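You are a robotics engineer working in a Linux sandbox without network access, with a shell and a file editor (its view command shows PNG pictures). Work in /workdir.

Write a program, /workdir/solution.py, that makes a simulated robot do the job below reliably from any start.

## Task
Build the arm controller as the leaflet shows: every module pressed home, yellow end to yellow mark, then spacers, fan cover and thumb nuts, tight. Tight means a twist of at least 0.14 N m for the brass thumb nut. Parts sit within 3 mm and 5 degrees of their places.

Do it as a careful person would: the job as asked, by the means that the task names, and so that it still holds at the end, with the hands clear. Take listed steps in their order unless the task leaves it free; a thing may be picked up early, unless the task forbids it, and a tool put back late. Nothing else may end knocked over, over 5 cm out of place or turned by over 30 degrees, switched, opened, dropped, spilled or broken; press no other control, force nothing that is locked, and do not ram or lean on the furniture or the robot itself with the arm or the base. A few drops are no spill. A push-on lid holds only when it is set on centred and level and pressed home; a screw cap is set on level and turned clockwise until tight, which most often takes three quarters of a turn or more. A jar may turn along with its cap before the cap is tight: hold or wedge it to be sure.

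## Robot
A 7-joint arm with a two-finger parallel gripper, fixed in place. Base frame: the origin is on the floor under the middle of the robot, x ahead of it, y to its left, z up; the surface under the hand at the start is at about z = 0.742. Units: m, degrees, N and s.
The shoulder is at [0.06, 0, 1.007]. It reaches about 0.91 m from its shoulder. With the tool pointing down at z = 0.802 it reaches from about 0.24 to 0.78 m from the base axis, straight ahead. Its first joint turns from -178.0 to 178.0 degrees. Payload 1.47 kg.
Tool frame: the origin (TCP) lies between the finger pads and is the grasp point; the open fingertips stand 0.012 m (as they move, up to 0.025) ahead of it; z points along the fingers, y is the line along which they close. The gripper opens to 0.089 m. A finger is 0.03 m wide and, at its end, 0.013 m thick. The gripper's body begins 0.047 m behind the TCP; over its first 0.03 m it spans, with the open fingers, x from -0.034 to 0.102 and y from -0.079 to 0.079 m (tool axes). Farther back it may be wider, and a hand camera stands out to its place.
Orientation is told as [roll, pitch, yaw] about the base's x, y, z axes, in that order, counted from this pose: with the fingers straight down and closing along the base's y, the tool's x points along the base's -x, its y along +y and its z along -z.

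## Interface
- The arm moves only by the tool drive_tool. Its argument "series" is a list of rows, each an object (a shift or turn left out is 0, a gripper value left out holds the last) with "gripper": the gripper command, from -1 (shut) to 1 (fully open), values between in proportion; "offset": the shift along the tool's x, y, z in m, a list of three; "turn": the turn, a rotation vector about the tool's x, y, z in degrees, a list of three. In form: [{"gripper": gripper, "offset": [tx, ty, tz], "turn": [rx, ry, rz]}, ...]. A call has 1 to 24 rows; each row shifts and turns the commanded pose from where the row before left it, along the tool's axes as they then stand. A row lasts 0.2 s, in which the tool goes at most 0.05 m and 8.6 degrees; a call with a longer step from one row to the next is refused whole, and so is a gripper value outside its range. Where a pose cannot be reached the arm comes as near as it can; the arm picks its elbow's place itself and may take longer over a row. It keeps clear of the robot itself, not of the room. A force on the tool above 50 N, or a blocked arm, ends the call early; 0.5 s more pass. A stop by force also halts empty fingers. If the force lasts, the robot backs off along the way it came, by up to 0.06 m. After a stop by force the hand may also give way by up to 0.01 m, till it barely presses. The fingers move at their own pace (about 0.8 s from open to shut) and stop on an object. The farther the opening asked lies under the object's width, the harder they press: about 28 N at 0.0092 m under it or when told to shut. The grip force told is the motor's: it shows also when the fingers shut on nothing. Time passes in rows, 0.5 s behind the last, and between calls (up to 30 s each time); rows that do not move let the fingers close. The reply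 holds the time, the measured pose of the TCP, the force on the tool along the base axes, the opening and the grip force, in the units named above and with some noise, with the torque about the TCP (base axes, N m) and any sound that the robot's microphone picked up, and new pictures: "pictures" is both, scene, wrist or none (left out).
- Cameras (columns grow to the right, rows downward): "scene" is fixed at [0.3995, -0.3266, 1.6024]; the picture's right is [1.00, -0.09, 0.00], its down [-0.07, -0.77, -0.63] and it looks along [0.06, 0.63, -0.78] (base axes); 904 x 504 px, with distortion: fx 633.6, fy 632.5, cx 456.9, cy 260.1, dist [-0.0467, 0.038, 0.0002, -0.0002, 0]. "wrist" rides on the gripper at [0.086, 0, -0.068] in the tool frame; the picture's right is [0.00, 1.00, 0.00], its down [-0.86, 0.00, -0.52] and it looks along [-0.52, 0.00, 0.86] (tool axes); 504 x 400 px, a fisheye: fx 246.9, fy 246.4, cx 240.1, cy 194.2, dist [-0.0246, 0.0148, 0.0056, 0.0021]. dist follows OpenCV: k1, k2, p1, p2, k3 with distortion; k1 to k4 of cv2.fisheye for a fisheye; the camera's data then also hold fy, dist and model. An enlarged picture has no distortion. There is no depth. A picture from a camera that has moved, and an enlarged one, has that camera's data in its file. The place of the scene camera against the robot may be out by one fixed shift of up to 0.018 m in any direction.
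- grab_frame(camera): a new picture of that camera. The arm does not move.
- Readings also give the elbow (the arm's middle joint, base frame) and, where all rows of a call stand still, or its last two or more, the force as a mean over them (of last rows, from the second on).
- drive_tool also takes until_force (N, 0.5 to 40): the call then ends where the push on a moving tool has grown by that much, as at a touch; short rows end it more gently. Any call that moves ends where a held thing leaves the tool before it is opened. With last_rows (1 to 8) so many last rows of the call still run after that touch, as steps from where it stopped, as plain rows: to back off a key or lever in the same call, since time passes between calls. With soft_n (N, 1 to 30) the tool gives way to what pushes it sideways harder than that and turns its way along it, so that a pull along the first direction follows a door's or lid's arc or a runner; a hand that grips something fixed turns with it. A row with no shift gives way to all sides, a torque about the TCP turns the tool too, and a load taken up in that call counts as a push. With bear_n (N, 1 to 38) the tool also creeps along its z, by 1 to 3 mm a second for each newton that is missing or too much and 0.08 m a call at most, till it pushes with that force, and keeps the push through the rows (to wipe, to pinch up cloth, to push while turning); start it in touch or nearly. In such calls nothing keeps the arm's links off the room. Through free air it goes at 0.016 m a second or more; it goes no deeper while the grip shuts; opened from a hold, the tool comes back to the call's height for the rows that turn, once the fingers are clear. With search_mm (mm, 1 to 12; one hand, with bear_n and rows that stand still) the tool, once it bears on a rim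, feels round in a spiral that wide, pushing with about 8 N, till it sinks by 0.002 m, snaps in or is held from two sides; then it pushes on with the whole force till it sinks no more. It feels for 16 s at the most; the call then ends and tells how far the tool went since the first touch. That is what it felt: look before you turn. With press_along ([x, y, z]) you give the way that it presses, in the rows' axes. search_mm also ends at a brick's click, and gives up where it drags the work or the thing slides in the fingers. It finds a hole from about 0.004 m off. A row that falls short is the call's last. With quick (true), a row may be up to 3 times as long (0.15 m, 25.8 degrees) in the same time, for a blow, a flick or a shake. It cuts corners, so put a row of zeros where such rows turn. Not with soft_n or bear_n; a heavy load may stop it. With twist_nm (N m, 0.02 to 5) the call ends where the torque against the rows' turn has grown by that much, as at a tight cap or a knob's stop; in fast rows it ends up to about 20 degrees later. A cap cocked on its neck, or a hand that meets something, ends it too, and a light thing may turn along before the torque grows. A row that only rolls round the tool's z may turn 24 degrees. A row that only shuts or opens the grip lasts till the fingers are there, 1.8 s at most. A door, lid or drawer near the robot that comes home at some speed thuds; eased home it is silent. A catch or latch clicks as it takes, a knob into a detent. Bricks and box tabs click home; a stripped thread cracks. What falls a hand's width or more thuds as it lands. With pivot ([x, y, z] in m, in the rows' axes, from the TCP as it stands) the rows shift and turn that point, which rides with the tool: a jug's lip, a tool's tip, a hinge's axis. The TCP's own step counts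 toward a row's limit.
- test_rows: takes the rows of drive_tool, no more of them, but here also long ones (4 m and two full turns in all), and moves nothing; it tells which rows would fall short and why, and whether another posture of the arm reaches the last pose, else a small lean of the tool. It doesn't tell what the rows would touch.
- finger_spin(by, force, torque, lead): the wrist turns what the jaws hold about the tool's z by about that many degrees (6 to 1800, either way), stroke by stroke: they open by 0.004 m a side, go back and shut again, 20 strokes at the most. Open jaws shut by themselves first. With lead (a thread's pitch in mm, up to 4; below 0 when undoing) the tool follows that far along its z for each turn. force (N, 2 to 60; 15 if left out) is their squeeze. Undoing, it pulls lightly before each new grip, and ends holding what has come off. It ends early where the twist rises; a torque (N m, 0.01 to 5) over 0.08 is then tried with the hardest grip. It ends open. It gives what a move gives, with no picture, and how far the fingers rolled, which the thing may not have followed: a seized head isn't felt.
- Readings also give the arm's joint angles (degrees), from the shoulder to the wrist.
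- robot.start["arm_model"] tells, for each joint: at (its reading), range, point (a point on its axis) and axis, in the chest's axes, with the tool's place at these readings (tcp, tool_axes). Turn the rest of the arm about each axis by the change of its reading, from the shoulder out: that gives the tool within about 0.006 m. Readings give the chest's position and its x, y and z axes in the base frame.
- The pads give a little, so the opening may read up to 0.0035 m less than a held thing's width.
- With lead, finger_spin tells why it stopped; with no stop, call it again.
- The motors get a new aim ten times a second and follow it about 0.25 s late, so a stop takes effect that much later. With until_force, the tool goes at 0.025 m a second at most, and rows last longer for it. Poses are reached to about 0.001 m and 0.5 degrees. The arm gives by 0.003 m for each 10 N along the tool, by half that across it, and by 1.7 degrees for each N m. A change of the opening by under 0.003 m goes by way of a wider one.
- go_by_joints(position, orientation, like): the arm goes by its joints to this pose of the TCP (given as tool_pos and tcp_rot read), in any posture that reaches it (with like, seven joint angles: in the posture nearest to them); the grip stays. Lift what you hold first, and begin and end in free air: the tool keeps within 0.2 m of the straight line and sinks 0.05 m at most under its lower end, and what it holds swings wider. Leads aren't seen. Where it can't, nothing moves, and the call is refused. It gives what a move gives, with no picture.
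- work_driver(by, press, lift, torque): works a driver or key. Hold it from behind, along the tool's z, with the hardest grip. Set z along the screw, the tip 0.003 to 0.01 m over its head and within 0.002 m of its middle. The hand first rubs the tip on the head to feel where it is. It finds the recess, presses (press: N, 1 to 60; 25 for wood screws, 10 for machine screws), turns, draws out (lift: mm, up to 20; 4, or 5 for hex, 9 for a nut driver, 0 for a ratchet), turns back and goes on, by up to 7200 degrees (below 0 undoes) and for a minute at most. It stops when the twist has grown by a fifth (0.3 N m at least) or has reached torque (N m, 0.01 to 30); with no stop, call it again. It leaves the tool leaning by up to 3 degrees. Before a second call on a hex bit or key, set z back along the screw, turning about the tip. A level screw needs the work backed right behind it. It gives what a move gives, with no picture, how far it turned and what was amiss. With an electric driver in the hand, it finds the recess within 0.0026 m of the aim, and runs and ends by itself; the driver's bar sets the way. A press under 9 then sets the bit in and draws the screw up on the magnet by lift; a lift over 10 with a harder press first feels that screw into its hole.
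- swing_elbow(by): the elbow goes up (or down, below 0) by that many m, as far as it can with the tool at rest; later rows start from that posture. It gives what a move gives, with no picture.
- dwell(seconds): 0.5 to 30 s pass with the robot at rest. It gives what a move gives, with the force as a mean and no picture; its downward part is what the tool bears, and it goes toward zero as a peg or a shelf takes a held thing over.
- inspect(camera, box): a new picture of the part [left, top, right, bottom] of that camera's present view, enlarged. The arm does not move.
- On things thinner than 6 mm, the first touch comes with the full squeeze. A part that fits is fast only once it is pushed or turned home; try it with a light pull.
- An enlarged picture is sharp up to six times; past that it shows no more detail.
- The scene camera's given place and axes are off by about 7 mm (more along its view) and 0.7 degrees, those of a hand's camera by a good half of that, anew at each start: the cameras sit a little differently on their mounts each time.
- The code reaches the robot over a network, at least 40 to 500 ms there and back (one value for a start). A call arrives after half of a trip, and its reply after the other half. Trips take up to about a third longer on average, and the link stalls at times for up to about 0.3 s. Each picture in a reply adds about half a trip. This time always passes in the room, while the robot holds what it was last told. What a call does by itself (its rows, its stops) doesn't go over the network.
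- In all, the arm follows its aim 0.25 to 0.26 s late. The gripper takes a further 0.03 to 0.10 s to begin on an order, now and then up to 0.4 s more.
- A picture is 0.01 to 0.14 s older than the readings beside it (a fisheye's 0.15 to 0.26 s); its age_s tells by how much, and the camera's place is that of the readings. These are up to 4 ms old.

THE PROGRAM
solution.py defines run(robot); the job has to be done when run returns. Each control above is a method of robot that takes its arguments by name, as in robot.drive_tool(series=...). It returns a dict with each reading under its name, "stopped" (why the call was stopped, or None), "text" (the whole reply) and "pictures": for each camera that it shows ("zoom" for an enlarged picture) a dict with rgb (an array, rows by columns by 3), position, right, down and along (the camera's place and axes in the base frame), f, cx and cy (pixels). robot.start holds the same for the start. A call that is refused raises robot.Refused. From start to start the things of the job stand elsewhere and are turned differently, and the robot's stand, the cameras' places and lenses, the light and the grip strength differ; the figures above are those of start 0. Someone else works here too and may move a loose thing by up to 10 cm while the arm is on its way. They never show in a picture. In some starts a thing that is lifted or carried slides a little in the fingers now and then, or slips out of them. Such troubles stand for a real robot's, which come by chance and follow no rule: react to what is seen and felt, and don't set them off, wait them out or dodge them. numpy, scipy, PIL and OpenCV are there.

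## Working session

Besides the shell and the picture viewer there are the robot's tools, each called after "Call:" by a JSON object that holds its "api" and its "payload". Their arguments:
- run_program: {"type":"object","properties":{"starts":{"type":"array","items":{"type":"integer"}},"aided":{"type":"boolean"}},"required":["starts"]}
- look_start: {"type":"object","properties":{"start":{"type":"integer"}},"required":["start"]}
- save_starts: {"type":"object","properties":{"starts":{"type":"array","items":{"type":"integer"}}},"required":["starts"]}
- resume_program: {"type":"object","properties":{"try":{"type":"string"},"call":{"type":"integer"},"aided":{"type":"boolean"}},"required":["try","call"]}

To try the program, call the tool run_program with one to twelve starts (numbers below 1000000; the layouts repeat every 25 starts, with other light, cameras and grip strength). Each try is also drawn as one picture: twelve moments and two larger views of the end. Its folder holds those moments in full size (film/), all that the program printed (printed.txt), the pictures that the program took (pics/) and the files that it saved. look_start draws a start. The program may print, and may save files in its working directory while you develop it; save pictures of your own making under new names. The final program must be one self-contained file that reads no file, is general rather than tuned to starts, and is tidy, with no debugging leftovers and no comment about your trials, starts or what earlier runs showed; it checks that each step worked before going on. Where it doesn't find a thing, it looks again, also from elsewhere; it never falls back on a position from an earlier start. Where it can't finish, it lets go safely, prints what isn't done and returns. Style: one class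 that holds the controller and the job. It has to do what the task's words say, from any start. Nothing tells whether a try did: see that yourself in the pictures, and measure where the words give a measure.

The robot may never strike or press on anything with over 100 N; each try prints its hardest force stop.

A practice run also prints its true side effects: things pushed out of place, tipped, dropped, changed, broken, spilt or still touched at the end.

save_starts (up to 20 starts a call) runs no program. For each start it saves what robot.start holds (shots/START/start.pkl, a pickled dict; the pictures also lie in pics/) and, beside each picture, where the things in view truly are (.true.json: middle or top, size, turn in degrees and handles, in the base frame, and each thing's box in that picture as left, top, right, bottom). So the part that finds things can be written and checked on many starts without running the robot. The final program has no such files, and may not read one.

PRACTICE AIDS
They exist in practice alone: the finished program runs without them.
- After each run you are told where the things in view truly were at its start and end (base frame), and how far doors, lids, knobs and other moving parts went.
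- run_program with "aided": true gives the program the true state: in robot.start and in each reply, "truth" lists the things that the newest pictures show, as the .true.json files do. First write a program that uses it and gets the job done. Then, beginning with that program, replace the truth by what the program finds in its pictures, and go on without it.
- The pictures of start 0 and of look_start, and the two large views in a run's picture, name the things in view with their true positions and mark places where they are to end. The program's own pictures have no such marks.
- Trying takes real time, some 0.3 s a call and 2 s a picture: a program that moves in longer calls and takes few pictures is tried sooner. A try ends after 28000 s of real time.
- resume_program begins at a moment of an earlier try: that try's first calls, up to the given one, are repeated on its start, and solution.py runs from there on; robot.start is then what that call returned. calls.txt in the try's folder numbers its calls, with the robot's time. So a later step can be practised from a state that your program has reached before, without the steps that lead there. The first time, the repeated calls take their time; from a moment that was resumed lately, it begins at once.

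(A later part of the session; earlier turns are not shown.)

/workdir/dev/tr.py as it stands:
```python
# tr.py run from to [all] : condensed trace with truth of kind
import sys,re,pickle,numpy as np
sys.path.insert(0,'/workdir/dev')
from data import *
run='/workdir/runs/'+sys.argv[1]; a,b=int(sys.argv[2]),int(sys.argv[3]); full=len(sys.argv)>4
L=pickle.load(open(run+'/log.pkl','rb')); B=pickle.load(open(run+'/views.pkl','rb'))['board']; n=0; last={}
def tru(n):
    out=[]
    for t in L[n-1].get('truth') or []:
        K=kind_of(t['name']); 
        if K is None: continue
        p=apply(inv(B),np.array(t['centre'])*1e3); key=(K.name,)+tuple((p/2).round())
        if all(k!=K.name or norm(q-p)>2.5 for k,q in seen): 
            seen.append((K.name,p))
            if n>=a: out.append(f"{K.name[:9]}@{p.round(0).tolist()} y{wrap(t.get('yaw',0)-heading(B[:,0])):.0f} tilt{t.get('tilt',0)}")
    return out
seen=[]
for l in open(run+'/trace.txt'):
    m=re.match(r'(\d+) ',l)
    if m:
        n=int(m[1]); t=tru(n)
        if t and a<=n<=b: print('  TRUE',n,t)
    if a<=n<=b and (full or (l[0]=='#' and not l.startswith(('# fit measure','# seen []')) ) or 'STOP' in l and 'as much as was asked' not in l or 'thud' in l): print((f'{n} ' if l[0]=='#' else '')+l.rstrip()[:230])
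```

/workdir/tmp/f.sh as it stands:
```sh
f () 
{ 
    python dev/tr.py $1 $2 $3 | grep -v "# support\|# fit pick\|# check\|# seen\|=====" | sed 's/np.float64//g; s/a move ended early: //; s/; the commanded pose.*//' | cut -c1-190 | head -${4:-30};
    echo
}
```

```bash
cd /workdir; . tmp/f.sh; f 021_start187 895 1060 40; f 021_start185 713 905 30; f 021_start183 575 756 30; f 021_start178 1188 1343 20; f 021_start176 912 970 20;  f 021_start179 673 720 12
```

```text
895 # RESULT 12 spacer hover True ['the spacer has slipped.']
904 # board search None
912 # refused go_by_joints it found no way there; nothing moved
916 # studied spacer@[-169.0, 125.0] y-5 up-0.01 m0.19 t-0.00 q0.19 z7.0 ['spac']
930 # studied spacer@[-244.0, 114.0] y-144 up-1.00 m0.98 t1.18 q0.98 z-0.0 ['spac']
930 # moving spacer@[-244.0, 114.0] y-144 up-1.00 m0.98 t1.18 [-0.0, 0.0, 0.0, 0.0, 3.0, 0.0, 0.0] room 8 w 14 fall 0.0 up -1.00
  TRUE 940 ['spacer@[-244.0, 114.0, 14.0] y-82 tilt0']
  TRUE 941 ['spacer@[-244.0, 114.0, 70.0] y-82 tilt0']
941 # INJECT any [-174.0, 58.0, 83.0]
  TRUE 942 ['spacer@[-176.0, 61.0, 5.0] y179 tilt0']
943 # !!!!! injected: the held thing left the tool
954 # board search None
966 # studied spacer@[-176.0, 60.0] y-4 up0.01 m0.20 t0.00 q0.20 z6.9 ['spac', 'thum']
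1021 # studied spacer@[-344.0, 42.0] y44 m0.14 t0.00 q0.14 z0.1 ['spac']
1031 # studied thumb nut@[-315.0, -1.0] y-128 up-0.00 m0.06 t-0.00 q0.06 z0.0 ['spac', 'thum']
1054 # studied spacer@[355.0, 249.0] y-87 up-0.03 m0.24 t0.00 q0.24 z-0.5 ['spac']
1060 # RESULT 13 spacer any False ['injected: the held thing']

713 # RESULT 5 black radio module None True []
716 # moving blue proc@[8.0, -114.0] y91 m0.98 t1.32 [0.0, -0.0, -0.0, 0.0, 3.0, -0.0, 0.0] room 8 w 18 fall 0.0 up 1.00
  TRUE 725 ['blue proc@[7.0, -113.0, 7.0] y91 tilt0']
  TRUE 726 ['blue proc@[8.0, -113.0, 61.0] y91 tilt0']
  TRUE 727 ['blue proc@[236.0, 29.0, 61.0] y66 tilt0']
  TRUE 728 ['blue proc@[236.0, 29.0, 22.0] y66 tilt0']
  TRUE 729 ['blue proc@[236.0, 30.0, -3.0] y66 tilt0']
740 # board search None
751 # studied blue proc@[236.0, 30.0] y66 m0.92 t1.12 q0.92 z-0.3 ['blue']
  TRUE 760 ['blue proc@[238.0, 30.0, 8.0] y66 tilt0']
761 # INJECT board [64.0, 33.0, 81.0]
  TRUE 762 ['blue proc@[22.0, 19.0, 10.0] y-7 tilt85']
763 # !!!!! injected: the held thing left the tool
785 # vote 2.21 [15.0, 18.0, 6.0] blue proc@[22.0, 19.0] y-7 up-0.01 m0.98 t0.00 q0.98
785 # board search None
825 # studied blue proc@[-163.0, -74.0] y116 up0.25 m0.15 t-0.00 q0.15 z-0.4 ['blue']
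850 # studied blue proc@[-170.0, -26.0] y-140 up0.05 m0.07 t-0.00 q0.07 z-0.1 ['blue']
860 # studied blue proc@[-178.0, -70.0] y114 up0.27 m0.10 t-0.00 q0.10 z-0.2 ['blue']
870 # studied blue proc@[-42.0, -179.0] y-1 up-1.00 m0.23 t0.00 q0.23 z-0.1 ['blue', 'gree', 'spac', 'thum']
880 # studied blue proc@[-161.0, -75.0] y118 up0.24 m0.17 t-0.00 q0.17 z-0.3 ['blue']
902 # studied blue proc@[-64.0, -178.0] y0 up-0.07 m0.13 t0.00 q0.13 z-0.8 ['blue', 'gree', 'spac', 'thum']
905 # RESULT 6 blue processor board False ['injected: the held thing']

575 # RESULT 4 teal power module hover True ['the teal power module has slipped.']
578 # moving black rad@[18.0, -102.0] y34 m0.89 t1.10 [0.0, 0.0, 0.0, -0.0, 3.0, -20.0, 1.0] room 8 w 19 fall 0.0 up 1.00
  TRUE 586 ['black rad@[17.0, -102.0, 7.0] y34 tilt0']
  TRUE 587 ['black rad@[17.0, -102.0, 62.0] y34 tilt0']
  TRUE 588 ['black rad@[273.0, -78.0, 60.0] y49 tilt1']
  TRUE 589 ['black rad@[273.0, -78.0, 21.0] y49 tilt1']
  TRUE 590 ['black rad@[273.0, -79.0, -4.0] y49 tilt0']
601 # board search None
611 # studied black rad@[273.0, -80.0] y49 m0.92 t1.05 q0.92 z0.9 ['blac', 'blue', 'gree', 'spac']
  TRUE 620 ['black rad@[273.0, -79.0, 5.0] y49 tilt0']
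621 # INJECT board [94.0, -11.0, 82.0]
  TRUE 622 ['black rad@[177.0, -30.0, -3.0] y-130 tilt170', 'green plu@[193.0, -46.0, -4.0] y-119 tilt90']
623 # !!!!! injected: the held thing left the tool
634 # board search None
687 # studied black rad@[192.0, -177.0] y180 up-1.00 m0.20 t0.00 q0.20 z-0.3 ['blac', 'red ', 'purp', 'teal', 'blue', 'oran']
699 # studied blue proc@[-285.0, -20.0] y-125 up0.06 m0.07 t-0.00 q0.07 z-0.3 ['blac', 'blue']
710 # studied blue proc@[-290.0, -68.0] y132 up0.30 m0.07 t-0.00 q0.07 z-0.2 ['blac', 'blue']
724 # studied black rad@[348.0, 237.0] y-31 up-0.03 m0.16 t0.00 q0.16 z-0.4 ['blac', 'blue', 'spac']
741 # studied black rad@[-277.0, -112.0] y-59 up0.33 m0.07 t-0.00 q0.07 z-0.0 ['blac', 'blue']
756 # RESULT 5 black radio module board False ['injected: the held thing']

1188 # RESULT 14 spacer board True ['the spacer has slipped.']
  TRUE 1200 ['fan cover@[-249.0, -18.0, 9.0] y79 tilt0']
  TRUE 1201 ['fan cover@[-249.0, -19.0, 65.0] y79 tilt0']
  TRUE 1202 ['fan cover@[0.0, -0.0, 75.0] y0 tilt0']
1204 # INJECT hover [0.0, 0.0, 76.0]
  TRUE 1205 ['fan cover@[-0.0, 0.0, 43.0] y0 tilt0']
1210 # !!!!! the fan cover has slipped
1229 # vote 2.86 [-12.0, 12.0, 54.0] fan cover@[-4.0, 3.0] y79 up0.03 m0.47 t0.59 q0.47
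1238 # vote 2.86 [-12.0, 12.0, 54.0] fan cover@[5.0, 2.0] y-20 up0.33 m0.52 t0.63 q0.52
1247 # vote 2.86 [-12.0, 12.0, 54.0] fan cover@[-1.0, 1.0] y4 m0.57 t0.69 q0.57
1247 # board search None
1301 # studied fan cover@[359.0, -95.0] y85 m0.16 t0.00 q0.16 z0.1 ['fan ']
1310 # studied fan cover@[313.0, -193.0] y45 up-1.00 m0.18 t0.00 q0.18 z-0.2 ['fan ']
1319 # studied fan cover@[362.0, 6.0] y95 m0.14 t0.00 q0.14 z-0.0 ['fan ']
1343 # RESULT 15 fan cover hover False ['the fan cover has slipped.']

912 # RESULT 14 spacer None True ['stopped in row 8: the he']
  TRUE 923 ['fan cover@[-218.0, -25.0, 11.0] y90 tilt0']
  TRUE 924 ['fan cover@[-220.0, -25.0, 65.0] y90 tilt0']
  TRUE 925 ['fan cover@[-1.0, -2.0, 74.0] y0 tilt0']
927 # INJECT hover [-0.0, 0.0, 75.0]
  TRUE 928 ['fan cover@[3.0, 2.0, 54.0] y-2 tilt0']
  TRUE 929 ['fan cover@[3.0, -0.0, 54.0] y0 tilt0']
933 # !!!!! the fan cover has slipped
952 # vote 2.88 [21.0, 15.0, 15.0] fan cover@[7.0, 6.0] y-91 up0.01 m0.39 t0.49 q0.39
961 # vote 2.88 [21.0, 15.0, 15.0] fan cover@[4.0, 6.0] y-1 up0.98 m0.63 t0.73 q0.63
970 # vote 2.88 [21.0, 15.0, 15.0] fan cover@[7.0, 7.0] y177 up0.94 m0.55 t0.65 q0.55
970 # board search ('fan cover@[4.0, 6.0] y-1 up0.98 m0.63 t0.73', 'z11.0', 'q0.63')
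970 # RESULT 15 fan cover hover False ['the fan cover has slipped.']
970 # Traceback (most recent call last):
970 # real 2170 cpu 596

673 # RESULT 7 orange relay hover True ['the orange relay has slipped.']
682 # board search None
692 # studied orange re@[120.0, -101.0] y87 m0.92 t1.12 q0.92 z-0.9 ['oran']
  TRUE 700 ['orange re@[120.0, -100.0, 9.0] y-93 tilt0']
  TRUE 701 ['orange re@[121.0, -99.0, 65.0] y-93 tilt0']
  TRUE 702 ['orange re@[89.0, -70.0, 90.0] y-46 tilt0']
702 # INJECT board [77.0, -61.0, 106.0]
  TRUE 703 ['spacer@[3.0, -115.0, -4.0] y88 tilt90', 'orange re@[20.0, -234.0, -241.0] y57 tilt75']
  TRUE 704 ['orange re@[-105.0, 70.0, -742.0] y19 tilt90']
704 drive series=1 g=0.0 t1345.6 [454.6, 198.1, 855.0] [0.3, 0.1, 111.9] gap 0.0 ['heard: thud, thud']
704 # !!!!! injected: the held thing left the tool
714 # board search None
```

```bash
cd /workdir; ls; ls dev dev/src; wc -l dev/src/*.py; cat dev/build.sh; cat solution.py
```

```text
dev
pics
runs
shots
solution.py
start0
tmp
dev:
__pycache__
base.py
board1.py
board2.py
build.sh
crop.py
data.py
dev.py
e1.py
e2.py
e3.py
e4.py
e5.py
e6.py
e7.py
e8.py
e9.py
ed.py
fails.py
fit.py
inj.py
kin.py
load.py
main.py
main_019.py
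main_021.py
mont.py
parts1.py
pr.sh
show.py
src
src_013
src_017
src_018
tr.py
trace.py
x1.py

dev/src:
a_head.py
b_things.py
c_robot.py
d_fit.py
e_find.py
f_bench.py
g_grasp.py
h_job.py
  125 dev/src/a_head.py
  154 dev/src/b_things.py
  273 dev/src/c_robot.py
   73 dev/src/d_fit.py
  262 dev/src/e_find.py
  252 dev/src/f_bench.py
  204 dev/src/g_grasp.py
  183 dev/src/h_job.py
 1526 total
#!/bin/bash
cd /workdir/dev; cat src/*.py > main.py; wc -l main.py
import sys
sys.path.insert(0,'/workdir/dev')
from inj import run
```

```bash
cd /workdir; cat dev/src/a_head.py dev/src/b_things.py
```

```text
"""Builds the arm controller: modules, spacers, fan cover and thumb nuts.

Lengths are in mm and angles in degrees. A pose is a 4 x 4 matrix in the base frame.
"""
from contextlib import suppress
from itertools import groupby, product
from operator import attrgetter
from types import SimpleNamespace as Record

import cv2
import numpy as np
from numpy.linalg import inv, norm
from scipy import ndimage
from scipy.optimize import differential_evolution
from scipy.spatial.transform import Rotation

X, Y, Z = np.eye(3)


# ---------------------------------------------------------------- geometry

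def shift(x=0.0, y=0.0, z=0.0):
    pose = np.eye(4)
    pose[:3, 3] = x, y, z
    return pose


def turn(axis, angle):
    pose = np.eye(4)
    pose[:3, :3] = cv2.Rodrigues(np.radians(angle) * np.asarray(axis, float))[0]
    return pose


def motion(step):
    """The pose for a shift and a rotation vector, given as six numbers."""
    return shift(*step[:3]) @ turn(step[3:], 1)


def difference(start, end):
    """The shift and rotation vector from one pose to another, in the axes of the first."""
    between = inv(start) @ end
    return np.r_[between[:3, 3], Rotation.from_matrix(between[:3, :3]).as_rotvec(degrees=True)]


def apply(pose, points):
    return np.asarray(points, float) @ pose[:3, :3].T + pose[:3, 3]


def wrap(angle):
    return (angle + 180) % 360 - 180


def heading(vector):
    return np.degrees(np.arctan2(vector[1], vector[0]))


def hand(yaw, tilt=0.0):
    """Fingers down and camera toward yaw; a positive tilt raises the camera's side."""
    return turn(Z, yaw) @ turn(X, 180) @ turn(Y, tilt)


def fingertip(gap):
    """How far the fingertips stand ahead of the TCP at this opening."""
    return np.sqrt(55 ** 2 - (gap / 2 - 8.5) ** 2) - 29.7


def prism(outline, low, high, colour):
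    """An upright convex solid: its corners and the planes that bound it."""
    sides = np.roll(outline, -1, 0) - outline
    normals = np.c_[sides[:, 1], -sides[:, 0]] / norm(sides, axis=1)[:, None]
    walls = np.c_[normals, np.zeros(len(outline)), -(normals * outline).sum(1)]
    corners = np.array([np.c_[outline, np.full(len(outline), z)] for z in (low, high)])
    return Record(corners=corners, planes=np.r_[walls, [[0, 0, 1, -high], [0, 0, -1, low]]],
                  low=low, high=high, colour=colour, round=len(outline) > 4)


def block(x, y, length, width, low, high, colour=None, angle=0):
    square = np.array([[1, 1], [-1, 1], [-1, -1], [1, -1]]) * [length / 2, width / 2]
    return prism(square @ turn(Z, angle)[:2, :2].T + [x, y], low, high, colour)


def rod(x, y, diameter, low, high, colour=None):
    angles = np.radians(np.arange(0, 360, 15))
    return prism(np.c_[np.cos(angles), np.sin(angles)] * diameter / 2 + [x, y], low, high, colour)


def region(pose, low, high):
    """The six planes of a box that spans low to high in the given frame."""
    planes = np.r_[np.c_[np.eye(3), -np.array(high, float)], np.c_[-np.eye(3), low]]
    return planes @ inv(pose)


def skin(low, high, spacing):
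    """Points on the surface of a box."""
    axes = [np.linspace(a, b, int(np.ceil((b - a) / spacing)) + 1) for a, b in zip(low, high)]
    points = np.array(list(product(*axes)))
    return points[((points == low) | (points == high)).any(1)]


def bounds(solids):
    """The lowest and the highest corner of the box round the solids."""
    corners = np.concatenate([solid.corners.reshape(-1, 3) for solid in solids])
    return corners.min(0), corners.max(0)


def largest(mask):
    """The largest connected patch of a mask, without specks and slits."""
    labels, _ = ndimage.label(ndimage.binary_closing(ndimage.binary_opening(mask)))
    return labels == 1 + np.bincount(labels.ravel(), minlength=2)[1:].argmax()


def middle(thing):
    return apply(thing.pose, thing.kind.middle)


def hidden(points, eye, bodies):
    """Which points are hidden from the eye by convex bodies, each given by its planes."""
    result = np.zeros(len(points), bool)
    for planes in bodies:
        start = points @ planes[:, :3].T + planes[:, 3] + 0.12
        slope = (eye - points) @ planes[:, :3].T + 1e-9
        crossing = -start / slope
        result |= np.where(slope > 0, crossing, 1).min(1) > np.where(slope < 0, crossing, 0).max(1)
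    return result


# ---------------------------------------------------------------- the things of the job

# Hue and its spread, saturation and its spread, brightness against the mat and its spread.
COLOURS = {'red': (357, 14, 0.45, 0.18, 0.75, 0.40), 'orange': (20, 5, 0.55, 0.20, 1.15, 0.25),
           'yellow': (48, 6, 0.55, 0.17, 1.15, 0.22), 'brass': (50, 5, 0.35, 0.25, 1.30, 0.18),
           'green': (141, 8, 0.47, 0.09, 0.95, 0.20), 'teal': (181, 8, 0.48, 0.20, 0.80, 0.30),
           'blue': (221, 3, 0.52, 0.19, 0.95, 0.25), 'purple': (262, 11, 0.50, 0.19, 0.72, 0.45),
           'metal': (210, 60, 0.04, 0.07, 1.15, 0.35), 'white': (210, 30, 0.04, 0.06, 1.05, 0.35),
           'black': (210, 30, 0.14, 0.14, 0.35, 0.60), 'side': (210, 35, 0.30, 0.22, 0.45, 0.45),
           'wood': (34, 4, 0.33, 0.10, 1.05, 0.30), 'laminate': (135, 14, 0.42, 0.2, 0.6, 0.3)}
# How often glare bleaches a colour.
GLOSS = {'red': 0.1, 'orange': 0.15, 'yellow': 0.15, 'brass': 0.3, 'teal': 0.05, 'blue': 0.1, 'purple': 0.05, 'black': 0.05}
MAT_HUE = 210
SLACK = 32
PIN_PITCH = 2.54


def edges(solids, spacing):
    """Points along the solids' edges, their directions, and the two faces beside a rod's side lines."""
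    lines, plain = [], np.zeros((2, 4))
    for solid in solids:
        (bottom, top), walls = solid.corners, solid.planes[:-2]
        if solid.colour == 'pins':
            count = round(norm(top[1] - top[0]) / PIN_PITCH)
            pins = top.mean(0) + np.outer(np.arange(count) - (count - 1) / 2, X * PIN_PITCH)
            lines += [(pin * [1, 1, 0], pin, plain) for pin in pins]
        elif solid.colour is not None:
            for k in range(len(top)):
                lines.append((top[k - 1], top[k], plain))
                if solid.high - solid.low > 0.5:
                    lines.append((bottom[k - 1], bottom[k], plain))
                    lines.append((bottom[k], top[k], walls[[k - 1, k]] * solid.round))
    samples = [(a + share * (b - a), (b - a) / norm(b - a), faces) for a, b, faces in lines
               for count in [max(1, int(norm(b - a) / spacing))] for share in (np.arange(count) + 0.5) / count]
    return [np.array(column) for column in zip(*samples)]


def toppling(shape, pose, axis):
    """For each whole degree of turn about a level axis: the height of the centre of mass, and the turn it topples to."""
    arms, turns = apply(pose, shape.corners) - apply(pose, shape.balance), np.arange(360)
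    heights = -(np.outer(np.cos(np.radians(turns)), arms[:, 2])
                + np.outer(np.sin(np.radians(turns)), np.cross(axis, arms)[:, 2])).min(1)
    ends = (turns - 1 + np.argmin([np.roll(heights, 1), heights, np.roll(heights, -1)], 0)) % 360
    for _ in range(8):
        ends = ends[ends]
    return heights, ends


def grounded(shape, pose):
    """The shape turned as in the pose, with its middle over the origin and its lowest point at height 0."""
    return shift(*-apply(pose, shape.middle)[:2], -apply(pose, shape.corners)[:, 2].min()) @ pose


def rests(shape):
    """The poses in which the shape can lie, upright first."""
    return [grounded(shape, turn(axis, angle)) for axis in ((X, Y) if shape.turns else (X,))
            for angle in np.unique(toppling(shape, np.eye(4), axis)[1])
            if (shape.turns == 1 or angle <= 180) and (axis is X or angle % 180) and (shape is not SPACER or angle < 180)]


def kind(name, solids, turns=1, spacing=1.3, boxes=None, warm=False, **more):
    """A kind of thing. It looks the same in so many turns about its z; 0 stands for a round thing.

    The flat patches of a warm kind are known to be redder than what lies round them.
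    """
    corners = np.concatenate([solid.corners.reshape(-1, 3) for solid in solids])
    low, high = bounds(solids)
    boxes = boxes or [(low, high)]
    volumes = [cv2.contourArea(solid.corners[0, :, :2].astype(np.float32)) * (solid.high - solid.low) for solid in solids]
    return Record(name=name, solids=solids, turns=turns, corners=corners, edges=edges(solids, spacing),
                  middle=(low + high) / 2, size=high - low, boxes=boxes, warm=warm,
                  balance=np.average([solid.corners.mean((0, 1)) for solid in solids], 0, volumes),
                  colours={solid.colour for solid in solids if solid.colour in COLOURS},
                  skin=np.concatenate([skin(*box, max(high - low) / 8) for box in boxes]), **more)


def module(name, colour, length, breadth, pins, mark, fittings, **more):
    """A circuit board on two rows of pins, with its yellow end toward -x."""
    rows = [block(0, side * pins[1], pins[0], *row) for side in (-1, 1)
            for row in ((0.6, 0, 6, 'pins'), (2.5, 6, 8.5, 'black'))]
    slab = rows + [block(0, 0, length, breadth, 8.5, 10.1, colour), block(mark[0], 0, 2.85, mark[1], 10.1, 10.2, 'yellow')]
    return kind(name, slab + fittings, boxes=[bounds(fittings), bounds(slab)], **more)


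def driver(colour, sink):
    fins = [block(2, 2.35 * k, 13, 1.04, 13, 21.8, sink) for k in range(-2, 3)]
    return module(f'{colour} driver', colour, 21, 15.5, (20.3, 6.35), (-8.6, 10),
                  [block(2, 0, 13, 10.4, 10.1, 13, sink)] + fins, width=10.4, hold=(2, 11.4, 0))


RED, PURPLE = driver('red', 'metal'), driver('purple', 'purple')
POWER = module('teal power module', 'teal', 35.9, 20.4, (30.5, 8.93), (-16.1, 12.2),
               [block(0.9, 0, 11.7, 11.7, 10.1, 17, 'black'), rod(-9.8, 0, 6.9, 10.1, 18.9, 'metal'),
                rod(12.5, 0, 6.9, 10.1, 18.9, 'metal')], width=35.9, hold=(0, 2.5, 90))
RADIO = module('black radio module', 'black', 28.8, 19, (22.9, 8.27), (-12.7, 12),
               [block(3, 0, 15.6, 13.8, 10.1, 13.5, 'metal')], width=28.8, hold=(0, 2.5, 90))
PROCESSOR = module('blue processor', 'blue', 42.8, 18, (38.1, 7.62), (-19.65, 12),
                   [block(16.9, 0, 8.6, 7.8, 10.1, 13.8, 'metal'), block(-2.9, 0, 8.2, 8.2, 10.1, 11.2, 'black', 45)],
                   width=42.8, hold=(0, 2.5, 90))
RELAY = kind('orange relay', [block(0, side * 6, 15, *row) for side in (-1, 1) for row in ((0.6, 0, 6, 'pins'), (2.5, 5.8, 6, 'black'))]
             + [block(0, 0, 18.8, 15.4, 6, 21.6, 'orange')], turns=2, width=15.4, hold=(0, 10, 0))
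PLUG = kind('green plug', [block(0, 0, 17.2, 10, 0, 6.8, 'green'), block(0, 0, 20.7, 14.7, 6.8, 20.6, 'green')]
            + [rod(x, 0, 3.7, 20.6, 20.7, 'metal') for x in (-6, 0, 6)], turns=2, width=14.7, hold=(0, 10, 0))
SPACER = kind('spacer', [rod(0, 0, 14, 0, 32, 'white'), rod(0, 0, 7.5, 32, 32.05, 'white')],
              turns=0, width=14, hold=(0, 16, 0))
NUT = kind('thumb nut', [rod(0, 0, 12.8, 0, 3, 'brass'), rod(0, 0, 21.5, 3, 12, 'brass')]
           + [rod(0, 0, 6.4, height, height + 0.05, 'brass') for height in (-0.05, 12)],
           turns=0, width=21.5, hold=(0, 2.5, 0))
STUDS = [(-88, 58), (88, 58), (88, -58), (-88, -58)]
COVER = kind('fan cover', [block(0, 0, 40, 40, 3, 23.3, 'black'), block(0, 0, 200, 140, 2.9, 3, 'clear')]
             + [rod(u, v, 9, 2.9, 3, 'clear') for u, v in STUDS], turns=2, spacing=2.5, width=40, hold=(0, 7, 0),
             boxes=[((-100, -70, 0), (100, 70, 3)), ((-20, -20, 3), (20, 20, 23))])
KINDS = [RED, PURPLE, POWER, RADIO, PROCESSOR, RELAY, PLUG, SPACER, COVER, NUT]

STUD_TOP = 41.5
COVER_TOP = 35.0
BOARD_HEIGHT = 11.0
DRIVER_PLACES = [(RED, -51), (PURPLE, -17), (PURPLE, 17), (RED, 51)]
SOCKETS = [(u, 36, 21.65, 6.35) for _, u in DRIVER_PLACES] + [
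    (-52, -3, 39.7, 7.62), (3, -3, 25.4, 8.27), (55, -3, 31.3, 8.93), (18, -43, 16.3, 6), (52, -43, 16.3, 6)]
MARKS = [(u - 13.3, 36) for _, u in DRIVER_PLACES] + [(-76.4, -3), (-14.25, -3), (34.4, -3)]
BOARD = kind('board', [block(0, 0, 222.3, 150.4, -7.0, -6.9, 'white'), block(0, 0, 195.5, 135.5, -0.1, 0, 'laminate')]
             + [block(u, 50.5, 20.3, 7.15, 0, 0.05, part.name.split()[0]) for part, u in DRIVER_PLACES]
             + [block(u, v, 2.94, 14.2, 0, 0.05, 'yellow') for u, v in MARKS]
             + [block(u, v + side * row, length, 4.43, 0, 8, 'black') for u, v, length, row in SOCKETS for side in (-1, 1)]
             + [block(u, -43, 22.5, 14.7, 0, 8.3, 'green') for u in (-52, -18)]
             + [rod(u, v, 6, 0, STUD_TOP) for u, v in STUDS], spacing=3,
             boxes=[((-111, -75, -11), (111, 75, -7)), ((-98, -68, -7), (98, 68, 0)), ((-64, -51, 0), (-6, -35, 8))]
             + [((u - length / 2, v - row - 2.2, 0), (u + length / 2, v + row + 2.2, 8)) for u, v, length, row in SOCKETS]
             + [((u - 3, v - 3, 0), (u + 3, v + 3, STUD_TOP)) for u, v in STUDS])
MARKINGS = kind('board', [solid if solid.colour in ('white', 'red', 'yellow') else Record(**{**vars(solid), 'colour': None})
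                          for solid in BOARD.solids], spacing=2, warm=True)
LEAFLET = kind('leaflet', [block(0, 148.5, 420, 297, 0, 0.1, 'white')], spacing=4, warm=True)

# The leaflet's steps in their order: each part and its place on the board.
PLACES = ([(shape, (u, 36, 2)) for shape, u in DRIVER_PLACES]
          + [(POWER, (55, -3, 2)), (RADIO, (3, -3, 2)), (PROCESSOR, (-52, -3, 2))]
          + [(RELAY, (u, -43, 2)) for u in (18, 52)] + [(PLUG, (u, -43, 2)) for u in (-52, -18)]
          + [(SPACER, (u, v, 0)) for u, v in STUDS] + [(COVER, (0, 0, 32))] + [(NUT, (u, v, COVER_TOP)) for u, v in STUDS])
SOCKET_TOP = 8.3
CARRY_HEIGHT = 65.0
NUT_TWIST = 0.22
DOUBTFUL, SURE = 0.7, 0.82

STANCES = [(-40, 75), (-45, 45), (-25, 25), (2, 25), (-25, 25), (0, 1)]
TABLE = 742.0
FULL_GAP = 89.0
FINGER = np.r_[skin((-16, 0, -42), (16, 13, 0), 4), skin((-12, 0, -72), (12, 32, -40), 8)]
HAND = np.concatenate([skin(low, high, 14) for low, high in (
    ((-7, -87, -92), (7, 87, -44)), ((-29, -52, -85), (31, 52, -47)), ((-37, -52, -155), (37, 52, -85)),
    ((70, -14, -100), (110, 14, -60)), ((37, -8, -130), (80, 8, -95)), ((-58, -18, -121), (-33, 18, -83)),
    ((-38, -45, -300), (38, 45, -155)))])
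```

```bash
cd /workdir; cat dev/src/c_robot.py dev/src/d_fit.py
```

```text
class Assembler:
    """The robot's controller and the job."""

    def __init__(self, robot):
        self.robot = robot
        start = robot.start
        model, chest = start['arm_model'], np.array(start['chest axes']).T
        origin = 1000 * np.array(start['chest position'])
        self.rest_joints, self.joint_range = np.array(model['at']), np.array(model['range'])
        self.joint_points = 1000 * np.array(model['point']) @ chest.T + origin
        self.joint_axes = np.array(model['axis']) @ chest.T
        self.joint_axes /= norm(self.joint_axes, axis=1)[:, None]
        self.rest_tool = shift(*(1000 * chest @ model['tcp'] + origin))
        self.rest_tool[:3, :3] = Rotation.from_matrix(chest @ np.array(model['tool_axes']).T).as_matrix()
        self.shoulder = self.joint_points[1]
        self.read(start)
        self.aim = self.tool
        self.fisheye = self.view(start['pictures']['wrist'])
        self.mount = inv(self.tool) @ self.fisheye.camera
        self.table = TABLE
        self.board = None
        self.mat = None
        self.furniture = []
        self.tiles = []
        self.board_views = []
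        self.needed = [shape for shape, _ in PLACES]
        self.parts = []
        self.fitted = []
        self.upset = []
        self.held = None
        self.clicked = False
        self.dropped = False
        self.last_seen = None
        self.seat = None
        self.swerve = 0
        self.mishaps = (RuntimeError, robot.Refused)

    # ------------------------------------------------------------ readings and plain moves

    def read(self, reply):
        self.tool = shift(*(1000 * np.array(reply['tool_pos'])))
        self.tool[:3, :3] = Rotation.from_euler('xyz', reply['tcp_rot'], degrees=True).as_matrix()
        self.tool = self.tool @ hand(180)
        self.gap = 1000 * reply['finger_gap']
        self.joints = np.array(reply['joint angles'])

    def call(self, name, **arguments):
        reply = getattr(self.robot, name)(**arguments)
        if 'tool_pos' in reply:
            self.read(reply)
        self.clicked = self.clicked or any(sound in reply['text'] for sound in ('snap', 'click'))
        return reply

    def follow(self, poses, step=45.0, pause=0, **options):
        """Drives through the poses in straight lines; gives the reason if it was stopped."""
        rows, route = [], [self.aim]
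        for goal in poses:
            start, whole = route[-1], difference(route[-1], goal)
            count = int(max(norm(whole[:3]) / step, norm(whole[3:]) / 8)) + 1
            route += [start @ motion(whole * (k + 1) / count) for k in range(count)]
        for before, after in zip(route, route[1:]):
            row = difference(before, after)
            rows.append({'offset': (row[:3] / 1000).tolist(), 'turn': row[3:].tolist()})
        rows += [{}] * pause
        for first in range(0, len(rows), 24):
            reply = self.call('drive_tool', series=rows[first:first + 24], **options)
            self.aim = route[min(first + 24, len(route) - 1)]
            if reply['stopped'] or 'out of reach' in reply['text']:
                self.aim = self.tool
                return reply['stopped'] or 'out of reach'
        return None

    def move(self, *poses, **options):
        stop = self.follow(poses, **options)
        if stop:
            raise RuntimeError(f'a move ended early: {stop}')

    def settle(self, goal, axes, tolerance):
        """Corrects, along these base axes, what the joints' friction leaves between the hand and its goal."""
        for _ in range(6):
            miss = (goal - self.tool)[:3, 3] * axes
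            if norm(miss) < tolerance or self.follow([shift(*miss) @ self.aim], pause=1, until_force=5):
                return

    def grip(self, gap):
        self.call('drive_tool', series=[{'gripper': float(np.clip(gap / FULL_GAP * 2 - 1, -1, 1))}])

    def jump(self, joints, goal):
        angles = Rotation.from_matrix((goal @ inv(hand(180)))[:3, :3]).as_euler('xyz', degrees=True)
        stop = self.call('go_by_joints', position=(goal[:3, 3] / 1000).tolist(),
                         orientation=angles.tolist(), like=joints.tolist())['stopped']
        self.aim = self.tool if stop else goal
        if stop:
            raise RuntimeError(f'a move ended early: {stop}')

    # ------------------------------------------------------------ reach and clearance

    def forward(self, joints):
        """The tool's pose at these joint angles, with a point and the axis of each joint."""
        pose, points, axes = np.eye(4), [], []
        for point, axis, angle in zip(self.joint_points, self.joint_axes, joints - self.rest_joints):
            points.append(apply(pose, point))
            axes.append(pose[:3, :3] @ axis)
            link = turn(axis, angle)
            link[:3, 3] = point - link[:3, :3] @ point
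            pose = pose @ link
        return pose @ self.rest_tool, np.array(points), np.array(axes)

    def spare_reach(self, tool):
        """How far the wrist is from being too near the shoulder or too far from it."""
        shoulder = apply(inv(tool), self.shoulder)
        distance = np.hypot(norm(shoulder[:2]) - 76, shoulder[2] + 247)
        return min(distance - 172, 640 - distance)

    def posture(self, goal, near=None):
        """Joint angles, elbow up and well inside their range, that reach the pose, or None."""
        if self.spare_reach(goal) < 0:
            return None
        if near is None:
            joints = np.array([heading(apply(goal, [0, 0, -290]) - self.shoulder), 25, 0, 105, 0, 50, 0])
            between = inv(self.forward(joints)[0]) @ goal
            joints[6] = heading([between[0, 0] + between[1, 1], between[1, 0] - between[0, 1]])
        else:
            joints = near.copy()
        ease = np.array([1, 1, 0.25, 1, 0.6, 1, 1])
        for _ in range(25):
            pose, points, axes = self.forward(joints)
            miss = difference(pose, goal)
            error = np.r_[pose[:3, :3] @ miss[:3], pose[:3, :3] @ miss[3:] * 5]
            if norm(error) < 0.3:
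                spare = np.minimum(joints - self.joint_range[:, 0], self.joint_range[:, 1] - joints)
                return joints if (spare > [12, 12, 12, 5, 12, 12, 12]).all() and joints[3] > 35 else None
            slopes = np.r_[np.radians(np.cross(axes, pose[:3, 3] - points).T), 5 * axes.T] * ease
            change = ease * (slopes.T @ np.linalg.solve(slopes @ slopes.T + 0.01 * np.eye(6), error))
            joints += change / max(1, np.abs(change).max() / 25)
        return None

    def assembly(self):
        """The planes of the board and of what is fitted to it."""
        things = [] if self.board is None else [Record(kind=BOARD, pose=self.board)] + self.fitted
        return [region(thing.pose, *box) for thing in things for box in thing.kind.boxes]

    def obstacles(self, without=None):
        """The planes of all that is known to stand about; the table comes last."""
        boxes = self.assembly() + [region(part.pose, *box) for part in self.parts for box in part.kind.boxes
                                   if part is not without and part.trust > DOUBTFUL]
        column = region(shift(*self.shoulder), (-90, -90, -400), (90, 90, 100))
        table = region(shift(z=self.table), (-2000, -2000, -500), (2000, 2000, 0))
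        return np.array(boxes + self.furniture + [column, table])

    def clearance(self, tool, gap, obstacles, load=None):
        """The least distance from the hand, and the points it carries, to the obstacles."""
        finger = FINGER + [0, gap / 2, fingertip(gap)]
        points = [HAND, finger, finger * [1, -1, 1]] + ([] if load is None else [load])
        points = apply(tool, np.concatenate(points))
        low, high = points.min(0), points.max(0)
        normals, offsets = obstacles[..., :3], obstacles[..., 3]
        least = (normals @ (low + high) / 2 - np.abs(normals) @ (high - low) / 2 + offsets).max(1)
        near = least < 30
        if not near.any():
            return 30.0
        return min(30.0, (normals[near] @ points.T + offsets[near][..., None]).max(1).min())

    def passable(self, start, end, obstacles, load, margin):
        """Whether the straight way between two postures keeps the margin from all obstacles."""
        for share in np.linspace(0, 1, int(np.abs(end - start).max() / 3) + 2)[1:]:
            tool = self.forward(start + share * (end - start))[0]
            if self.clearance(tool, self.gap, obstacles, load) < margin:
                return False
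        return True

    def route(self, goal):
        """Postures that lead from here to the goal round the leaflet and over the work, or None."""
        start, end = self.joints, self.posture(goal)
        if end is None:
            return None
        load = None if self.held is None else apply(self.held.grip, self.held.kind.skin)
        obstacles = self.obstacles()
        margin = min(12, *(self.clearance(pose, self.gap, obstacles, load) - 3 for pose in (self.tool, goal)))

        def aside(joints, rise, inward):
            pose = self.forward(joints)[0]
            way = (self.shoulder - pose[:3, 3]) * [1, 1, 0]
            return self.posture(shift(*(way / norm(way) * inward + Z * rise)) @ pose, joints)

        detours = [(0, 0), (25, 0), (60, 0), (30, 60), (100, 60), (60, 130), (140, 130), (100, 220), (220, 100)]
        for detour in detours:
            halfway, first, last = (aside(joints, *detour) for joints in ((start + end) / 2, start, end))
            for stops in [[halfway], [first], [last], [first, last]] if any(detour) else [[]]:
                way = [start] + stops + [end]
                if all(stop is not None for stop in stops) and all(
                        self.passable(a, b, obstacles, load, margin) for a, b in zip(way, way[1:])):
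                    return way
        return None

    def travel(self, goal):
        """Takes the hand to a pose in free air, gently if it holds a part."""
        way = self.route(goal)
        if way is None:
            raise RuntimeError('no free way was found')
        for start, end in zip(way, way[1:]):
            stop = goal if end is way[-1] else self.forward(end)[0]
            if self.held is None:
                self.jump(end, stop)
            else:
                shares = np.linspace(0, 1, int(np.abs(end - start).max() / 15) + 2)[1:-1]
                self.move(*(self.forward(start + share * (end - start))[0] for share in shares), stop, step=40)

    # ------------------------------------------------------------ pictures

    @staticmethod
    def view(picture):
        camera = shift(*(1000 * np.array(picture['position'])))
        axes = np.array([picture['right'], picture['down'], picture['along']]).T
        camera[:3, :3] = Rotation.from_matrix(axes).as_matrix()
        return Record(rgb=picture['rgb'], camera=camera, model=picture.get('model'), dist=picture.get('dist'),
                      focal=np.array([picture['f'], picture.get('fy', picture['f'])]),
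                      centre=np.array([picture['cx'], picture['cy']]))

    @staticmethod
    def project(view, points, camera=None):
        """The pixels at which base-frame points appear."""
        local = apply(inv(view.camera if camera is None else camera), points)
        plane = local[..., :2] / np.maximum(local[..., 2:], 1e-3)
        if view.dist is not None:
            radius = np.maximum(norm(plane, axis=-1, keepdims=True), 1e-9)
            if view.model == 'fisheye':
                angle = np.arctan(radius)
                plane = plane * angle / radius * np.polyval([*view.dist[::-1], 1], angle ** 2)
            else:
                plane = plane * np.polyval([view.dist[1], view.dist[0], 1], radius ** 2)
        return plane * view.focal + view.centre

    def fingers(self):
        """The fingers as bodies that may hide things from the camera."""
        inner, tip = self.gap / 2, fingertip(self.gap)
        return [region(self.tool @ turn(Z, side), *box) for side in (0, 180)
                for box in (((-17, inner - 0.3, tip - 42), (17, inner + 14, tip + 1)),
                            ((-15, inner, tip - 75), (15, inner + 32, tip - 38)))]

    def look(self, point=None, span=None, settle=True):
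        """A picture from the hand at rest: all it sees, or a patch that wide round a point."""
        if settle:
            self.call('dwell', seconds=0.5)
        camera = self.tool @ self.mount
        if point is None:
            picture = self.call('grab_frame', camera='wrist')['pictures']['wrist']
        else:
            half = max(42, self.fisheye.focal[0] * np.arctan(span / 2 / norm(point - camera[:3, 3])))
            pixel = self.project(self.fisheye, point, camera)
            box = np.clip([pixel - half, pixel + half], 0, self.fisheye.rgb.shape[1::-1])
            picture = self.call('inspect', camera='wrist', box=box.astype(int).ravel().tolist())['pictures']['zoom']
        view = self.view(picture)
        view.tool, view.camera, view.fingers, view.assembly = self.tool, camera, self.fingers(), np.array(self.assembly())
        return view

    def facing(self, point, distance, yaw, tilt, off):
        """The pose whose camera sees the point at that distance, so many degrees off the tool's z."""
        sight = self.mount[:3, 3] + distance * turn(Y, -off)[:3, 2]
        return shift(*point) @ hand(yaw, tilt) @ shift(*-sight)

    def go_and_look(self, point, distance, span, yaws, tilts=(10, 25, 40, -10), off=12):
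        """Looks at the point from the first free place that has a clear sight of it, from farther off if need be."""
        obstacles = self.obstacles()
        for farther, aside, tilt, yaw in product((1, 1.2, 1.45), (0, 20, -20), tilts, yaws):
            pose = self.facing(point, farther * distance, yaw + aside + self.swerve, tilt, off)
            blind = hidden(point[None], (pose @ self.mount)[:3, 3], self.furniture)[0]
            if not blind and self.clearance(pose, self.gap, obstacles) > 15 and self.route(pose):
                with suppress(self.robot.Refused):
                    self.travel(pose)
                    return self.look(point, span)
        return None

    # ------------------------------------------------------------ fitting a shape to edges

    def find_edges(self, view, camera, shape, pose, reach):
        """For each visible edge point of the shape, the nearest edge in the picture and its weight."""
        points, directions, faces = shape.edges
        eye = apply(inv(pose), camera[:3, 3])
        seen = (faces @ np.r_[eye, 1]).prod(1) <= 0
        bodies = [solid.planes for solid in shape.solids if solid.colour != 'pins' and (solid.colour or solid.high > 6)]
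        nearby = list(view.assembly[(view.assembly @ pose[:, 3]).max(1) < 50]) if shape in KINDS else []
        seen[seen] = ~hidden(points[seen], eye, bodies + [planes @ pose for planes in view.fingers + nearby])
        pixels = self.project(view, apply(pose, points), camera)
        seen &= ((pixels > 6) & (pixels < np.array(view.rgb.shape[1::-1]) - 7)).all(1)
        points, pixels = points[seen], pixels[seen]
        along = self.project(view, apply(pose, points + directions[seen]), camera) - pixels
        along /= np.maximum(norm(along, axis=1, keepdims=True), 1e-9)
        across = along[:, ::-1] * [1, -1]
        if len(points) == 0:
            return points, pixels, across, np.zeros(0)
        if not hasattr(view, 'tones'):
            view.tones = np.sqrt(view.rgb.astype(np.float32) / 255 + 0.02)
        offsets = np.arange(-reach - 2, reach + 2.01, 0.5)
        line = pixels[:, None] + offsets[:, None] * across[:, None]
        profile = np.mean([cv2.remap(view.tones, (line + k * along[:, None]).astype(np.float32), None,
                                     cv2.INTER_LINEAR, borderMode=cv2.BORDER_REPLICATE) for k in (-2, 0, 2)], 0)
        slope = 2 * ndimage.gaussian_filter1d(profile, 1.6, axis=1, order=1)
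        slope = np.maximum(slope[..., 0] - slope[..., 2], 0) if shape.warm else norm(slope, axis=2)
        peaks = slope * (slope >= np.roll(slope, 1, 1)) * (slope > np.roll(slope, -1, 1)) * (abs(offsets) <= reach)
        best = (np.minimum(peaks, 0.04) * np.exp(-1.4 * (offsets / reach) ** 2)).argmax(1).clip(1, len(offsets) - 2)
        before, peak, after = (slope[np.arange(len(best)), best + k] for k in (-1, 0, 1))
        offset = offsets[best] + (0.25 * (before - after) / np.minimum(before - 2 * peak + after, -1e-9)).clip(-0.5, 0.5)
        weights = ((peaks[np.arange(len(best)), best] - 0.005) / 0.015).clip(0, 1)
        return points, pixels + offset[:, None] * across, across, weights

    def fit(self, views, shape, pose, spread, reaches=(1.5, 1.0, 0.6, 0.4), frame=None):
        """Moves the shape until its edges meet those in the pictures.

        The spread tells how far it may shift and turn in the frame's axes; six more numbers free
        the camera's mount too. Gives the pose, the mount's correction and the share of edges met.
        """
        centre = apply(pose, shape.middle)
        frame = shift(*centre) if frame is None else frame
        local = inv(frame) @ pose
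        scales = [view.focal[0] / norm(view.camera[:3, 3] - centre) for view in views]
        stiffness = np.diag(1 / np.array(spread, float) ** 2)
        state, quality = np.zeros(len(spread)), 0.0

        def placed(state):
            return frame @ motion(state[:6]) @ local, motion(state[6:]) if len(state) > 6 else np.eye(4)

        def misses(state, found):
            where, mount = placed(state)
            return np.concatenate([((self.project(view, apply(where, points), view.camera @ mount) - pixels) * across).sum(1)
                                   for view, (points, pixels, across, _) in zip(views, found)])

        for reach in reaches:
            where, mount = placed(state)
            spans = [max(2.0, reach * scale) for scale in scales]
            found = [self.find_edges(view, view.camera @ mount, shape, where, span) for view, span in zip(views, spans)]
            weights = np.concatenate([entry[3] for entry in found])
            if len(weights) < 10:
                return pose, np.eye(4), 0.0
            spans = np.repeat(spans, [len(entry[3]) for entry in found])
            miss = misses(state, found)
            slopes = np.array([misses(state + 0.01 * unit, found) - miss for unit in np.eye(len(state))]).T / 0.01
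            change = np.zeros(len(state))
            for softness in (1, 0.7, 0.5, 0.35, 0.3, 0.3):
                trust = weights / (1 + ((miss + slopes @ change) / (softness * spans)) ** 2) ** 2
                change = -np.linalg.solve(slopes.T @ (slopes * trust[:, None]) + stiffness,
                                          slopes.T @ (trust * miss) + stiffness @ state)
            state += change
            quality = np.mean(weights * (abs(miss + slopes @ change) < 0.55 * spans))
        return *placed(state), quality
```

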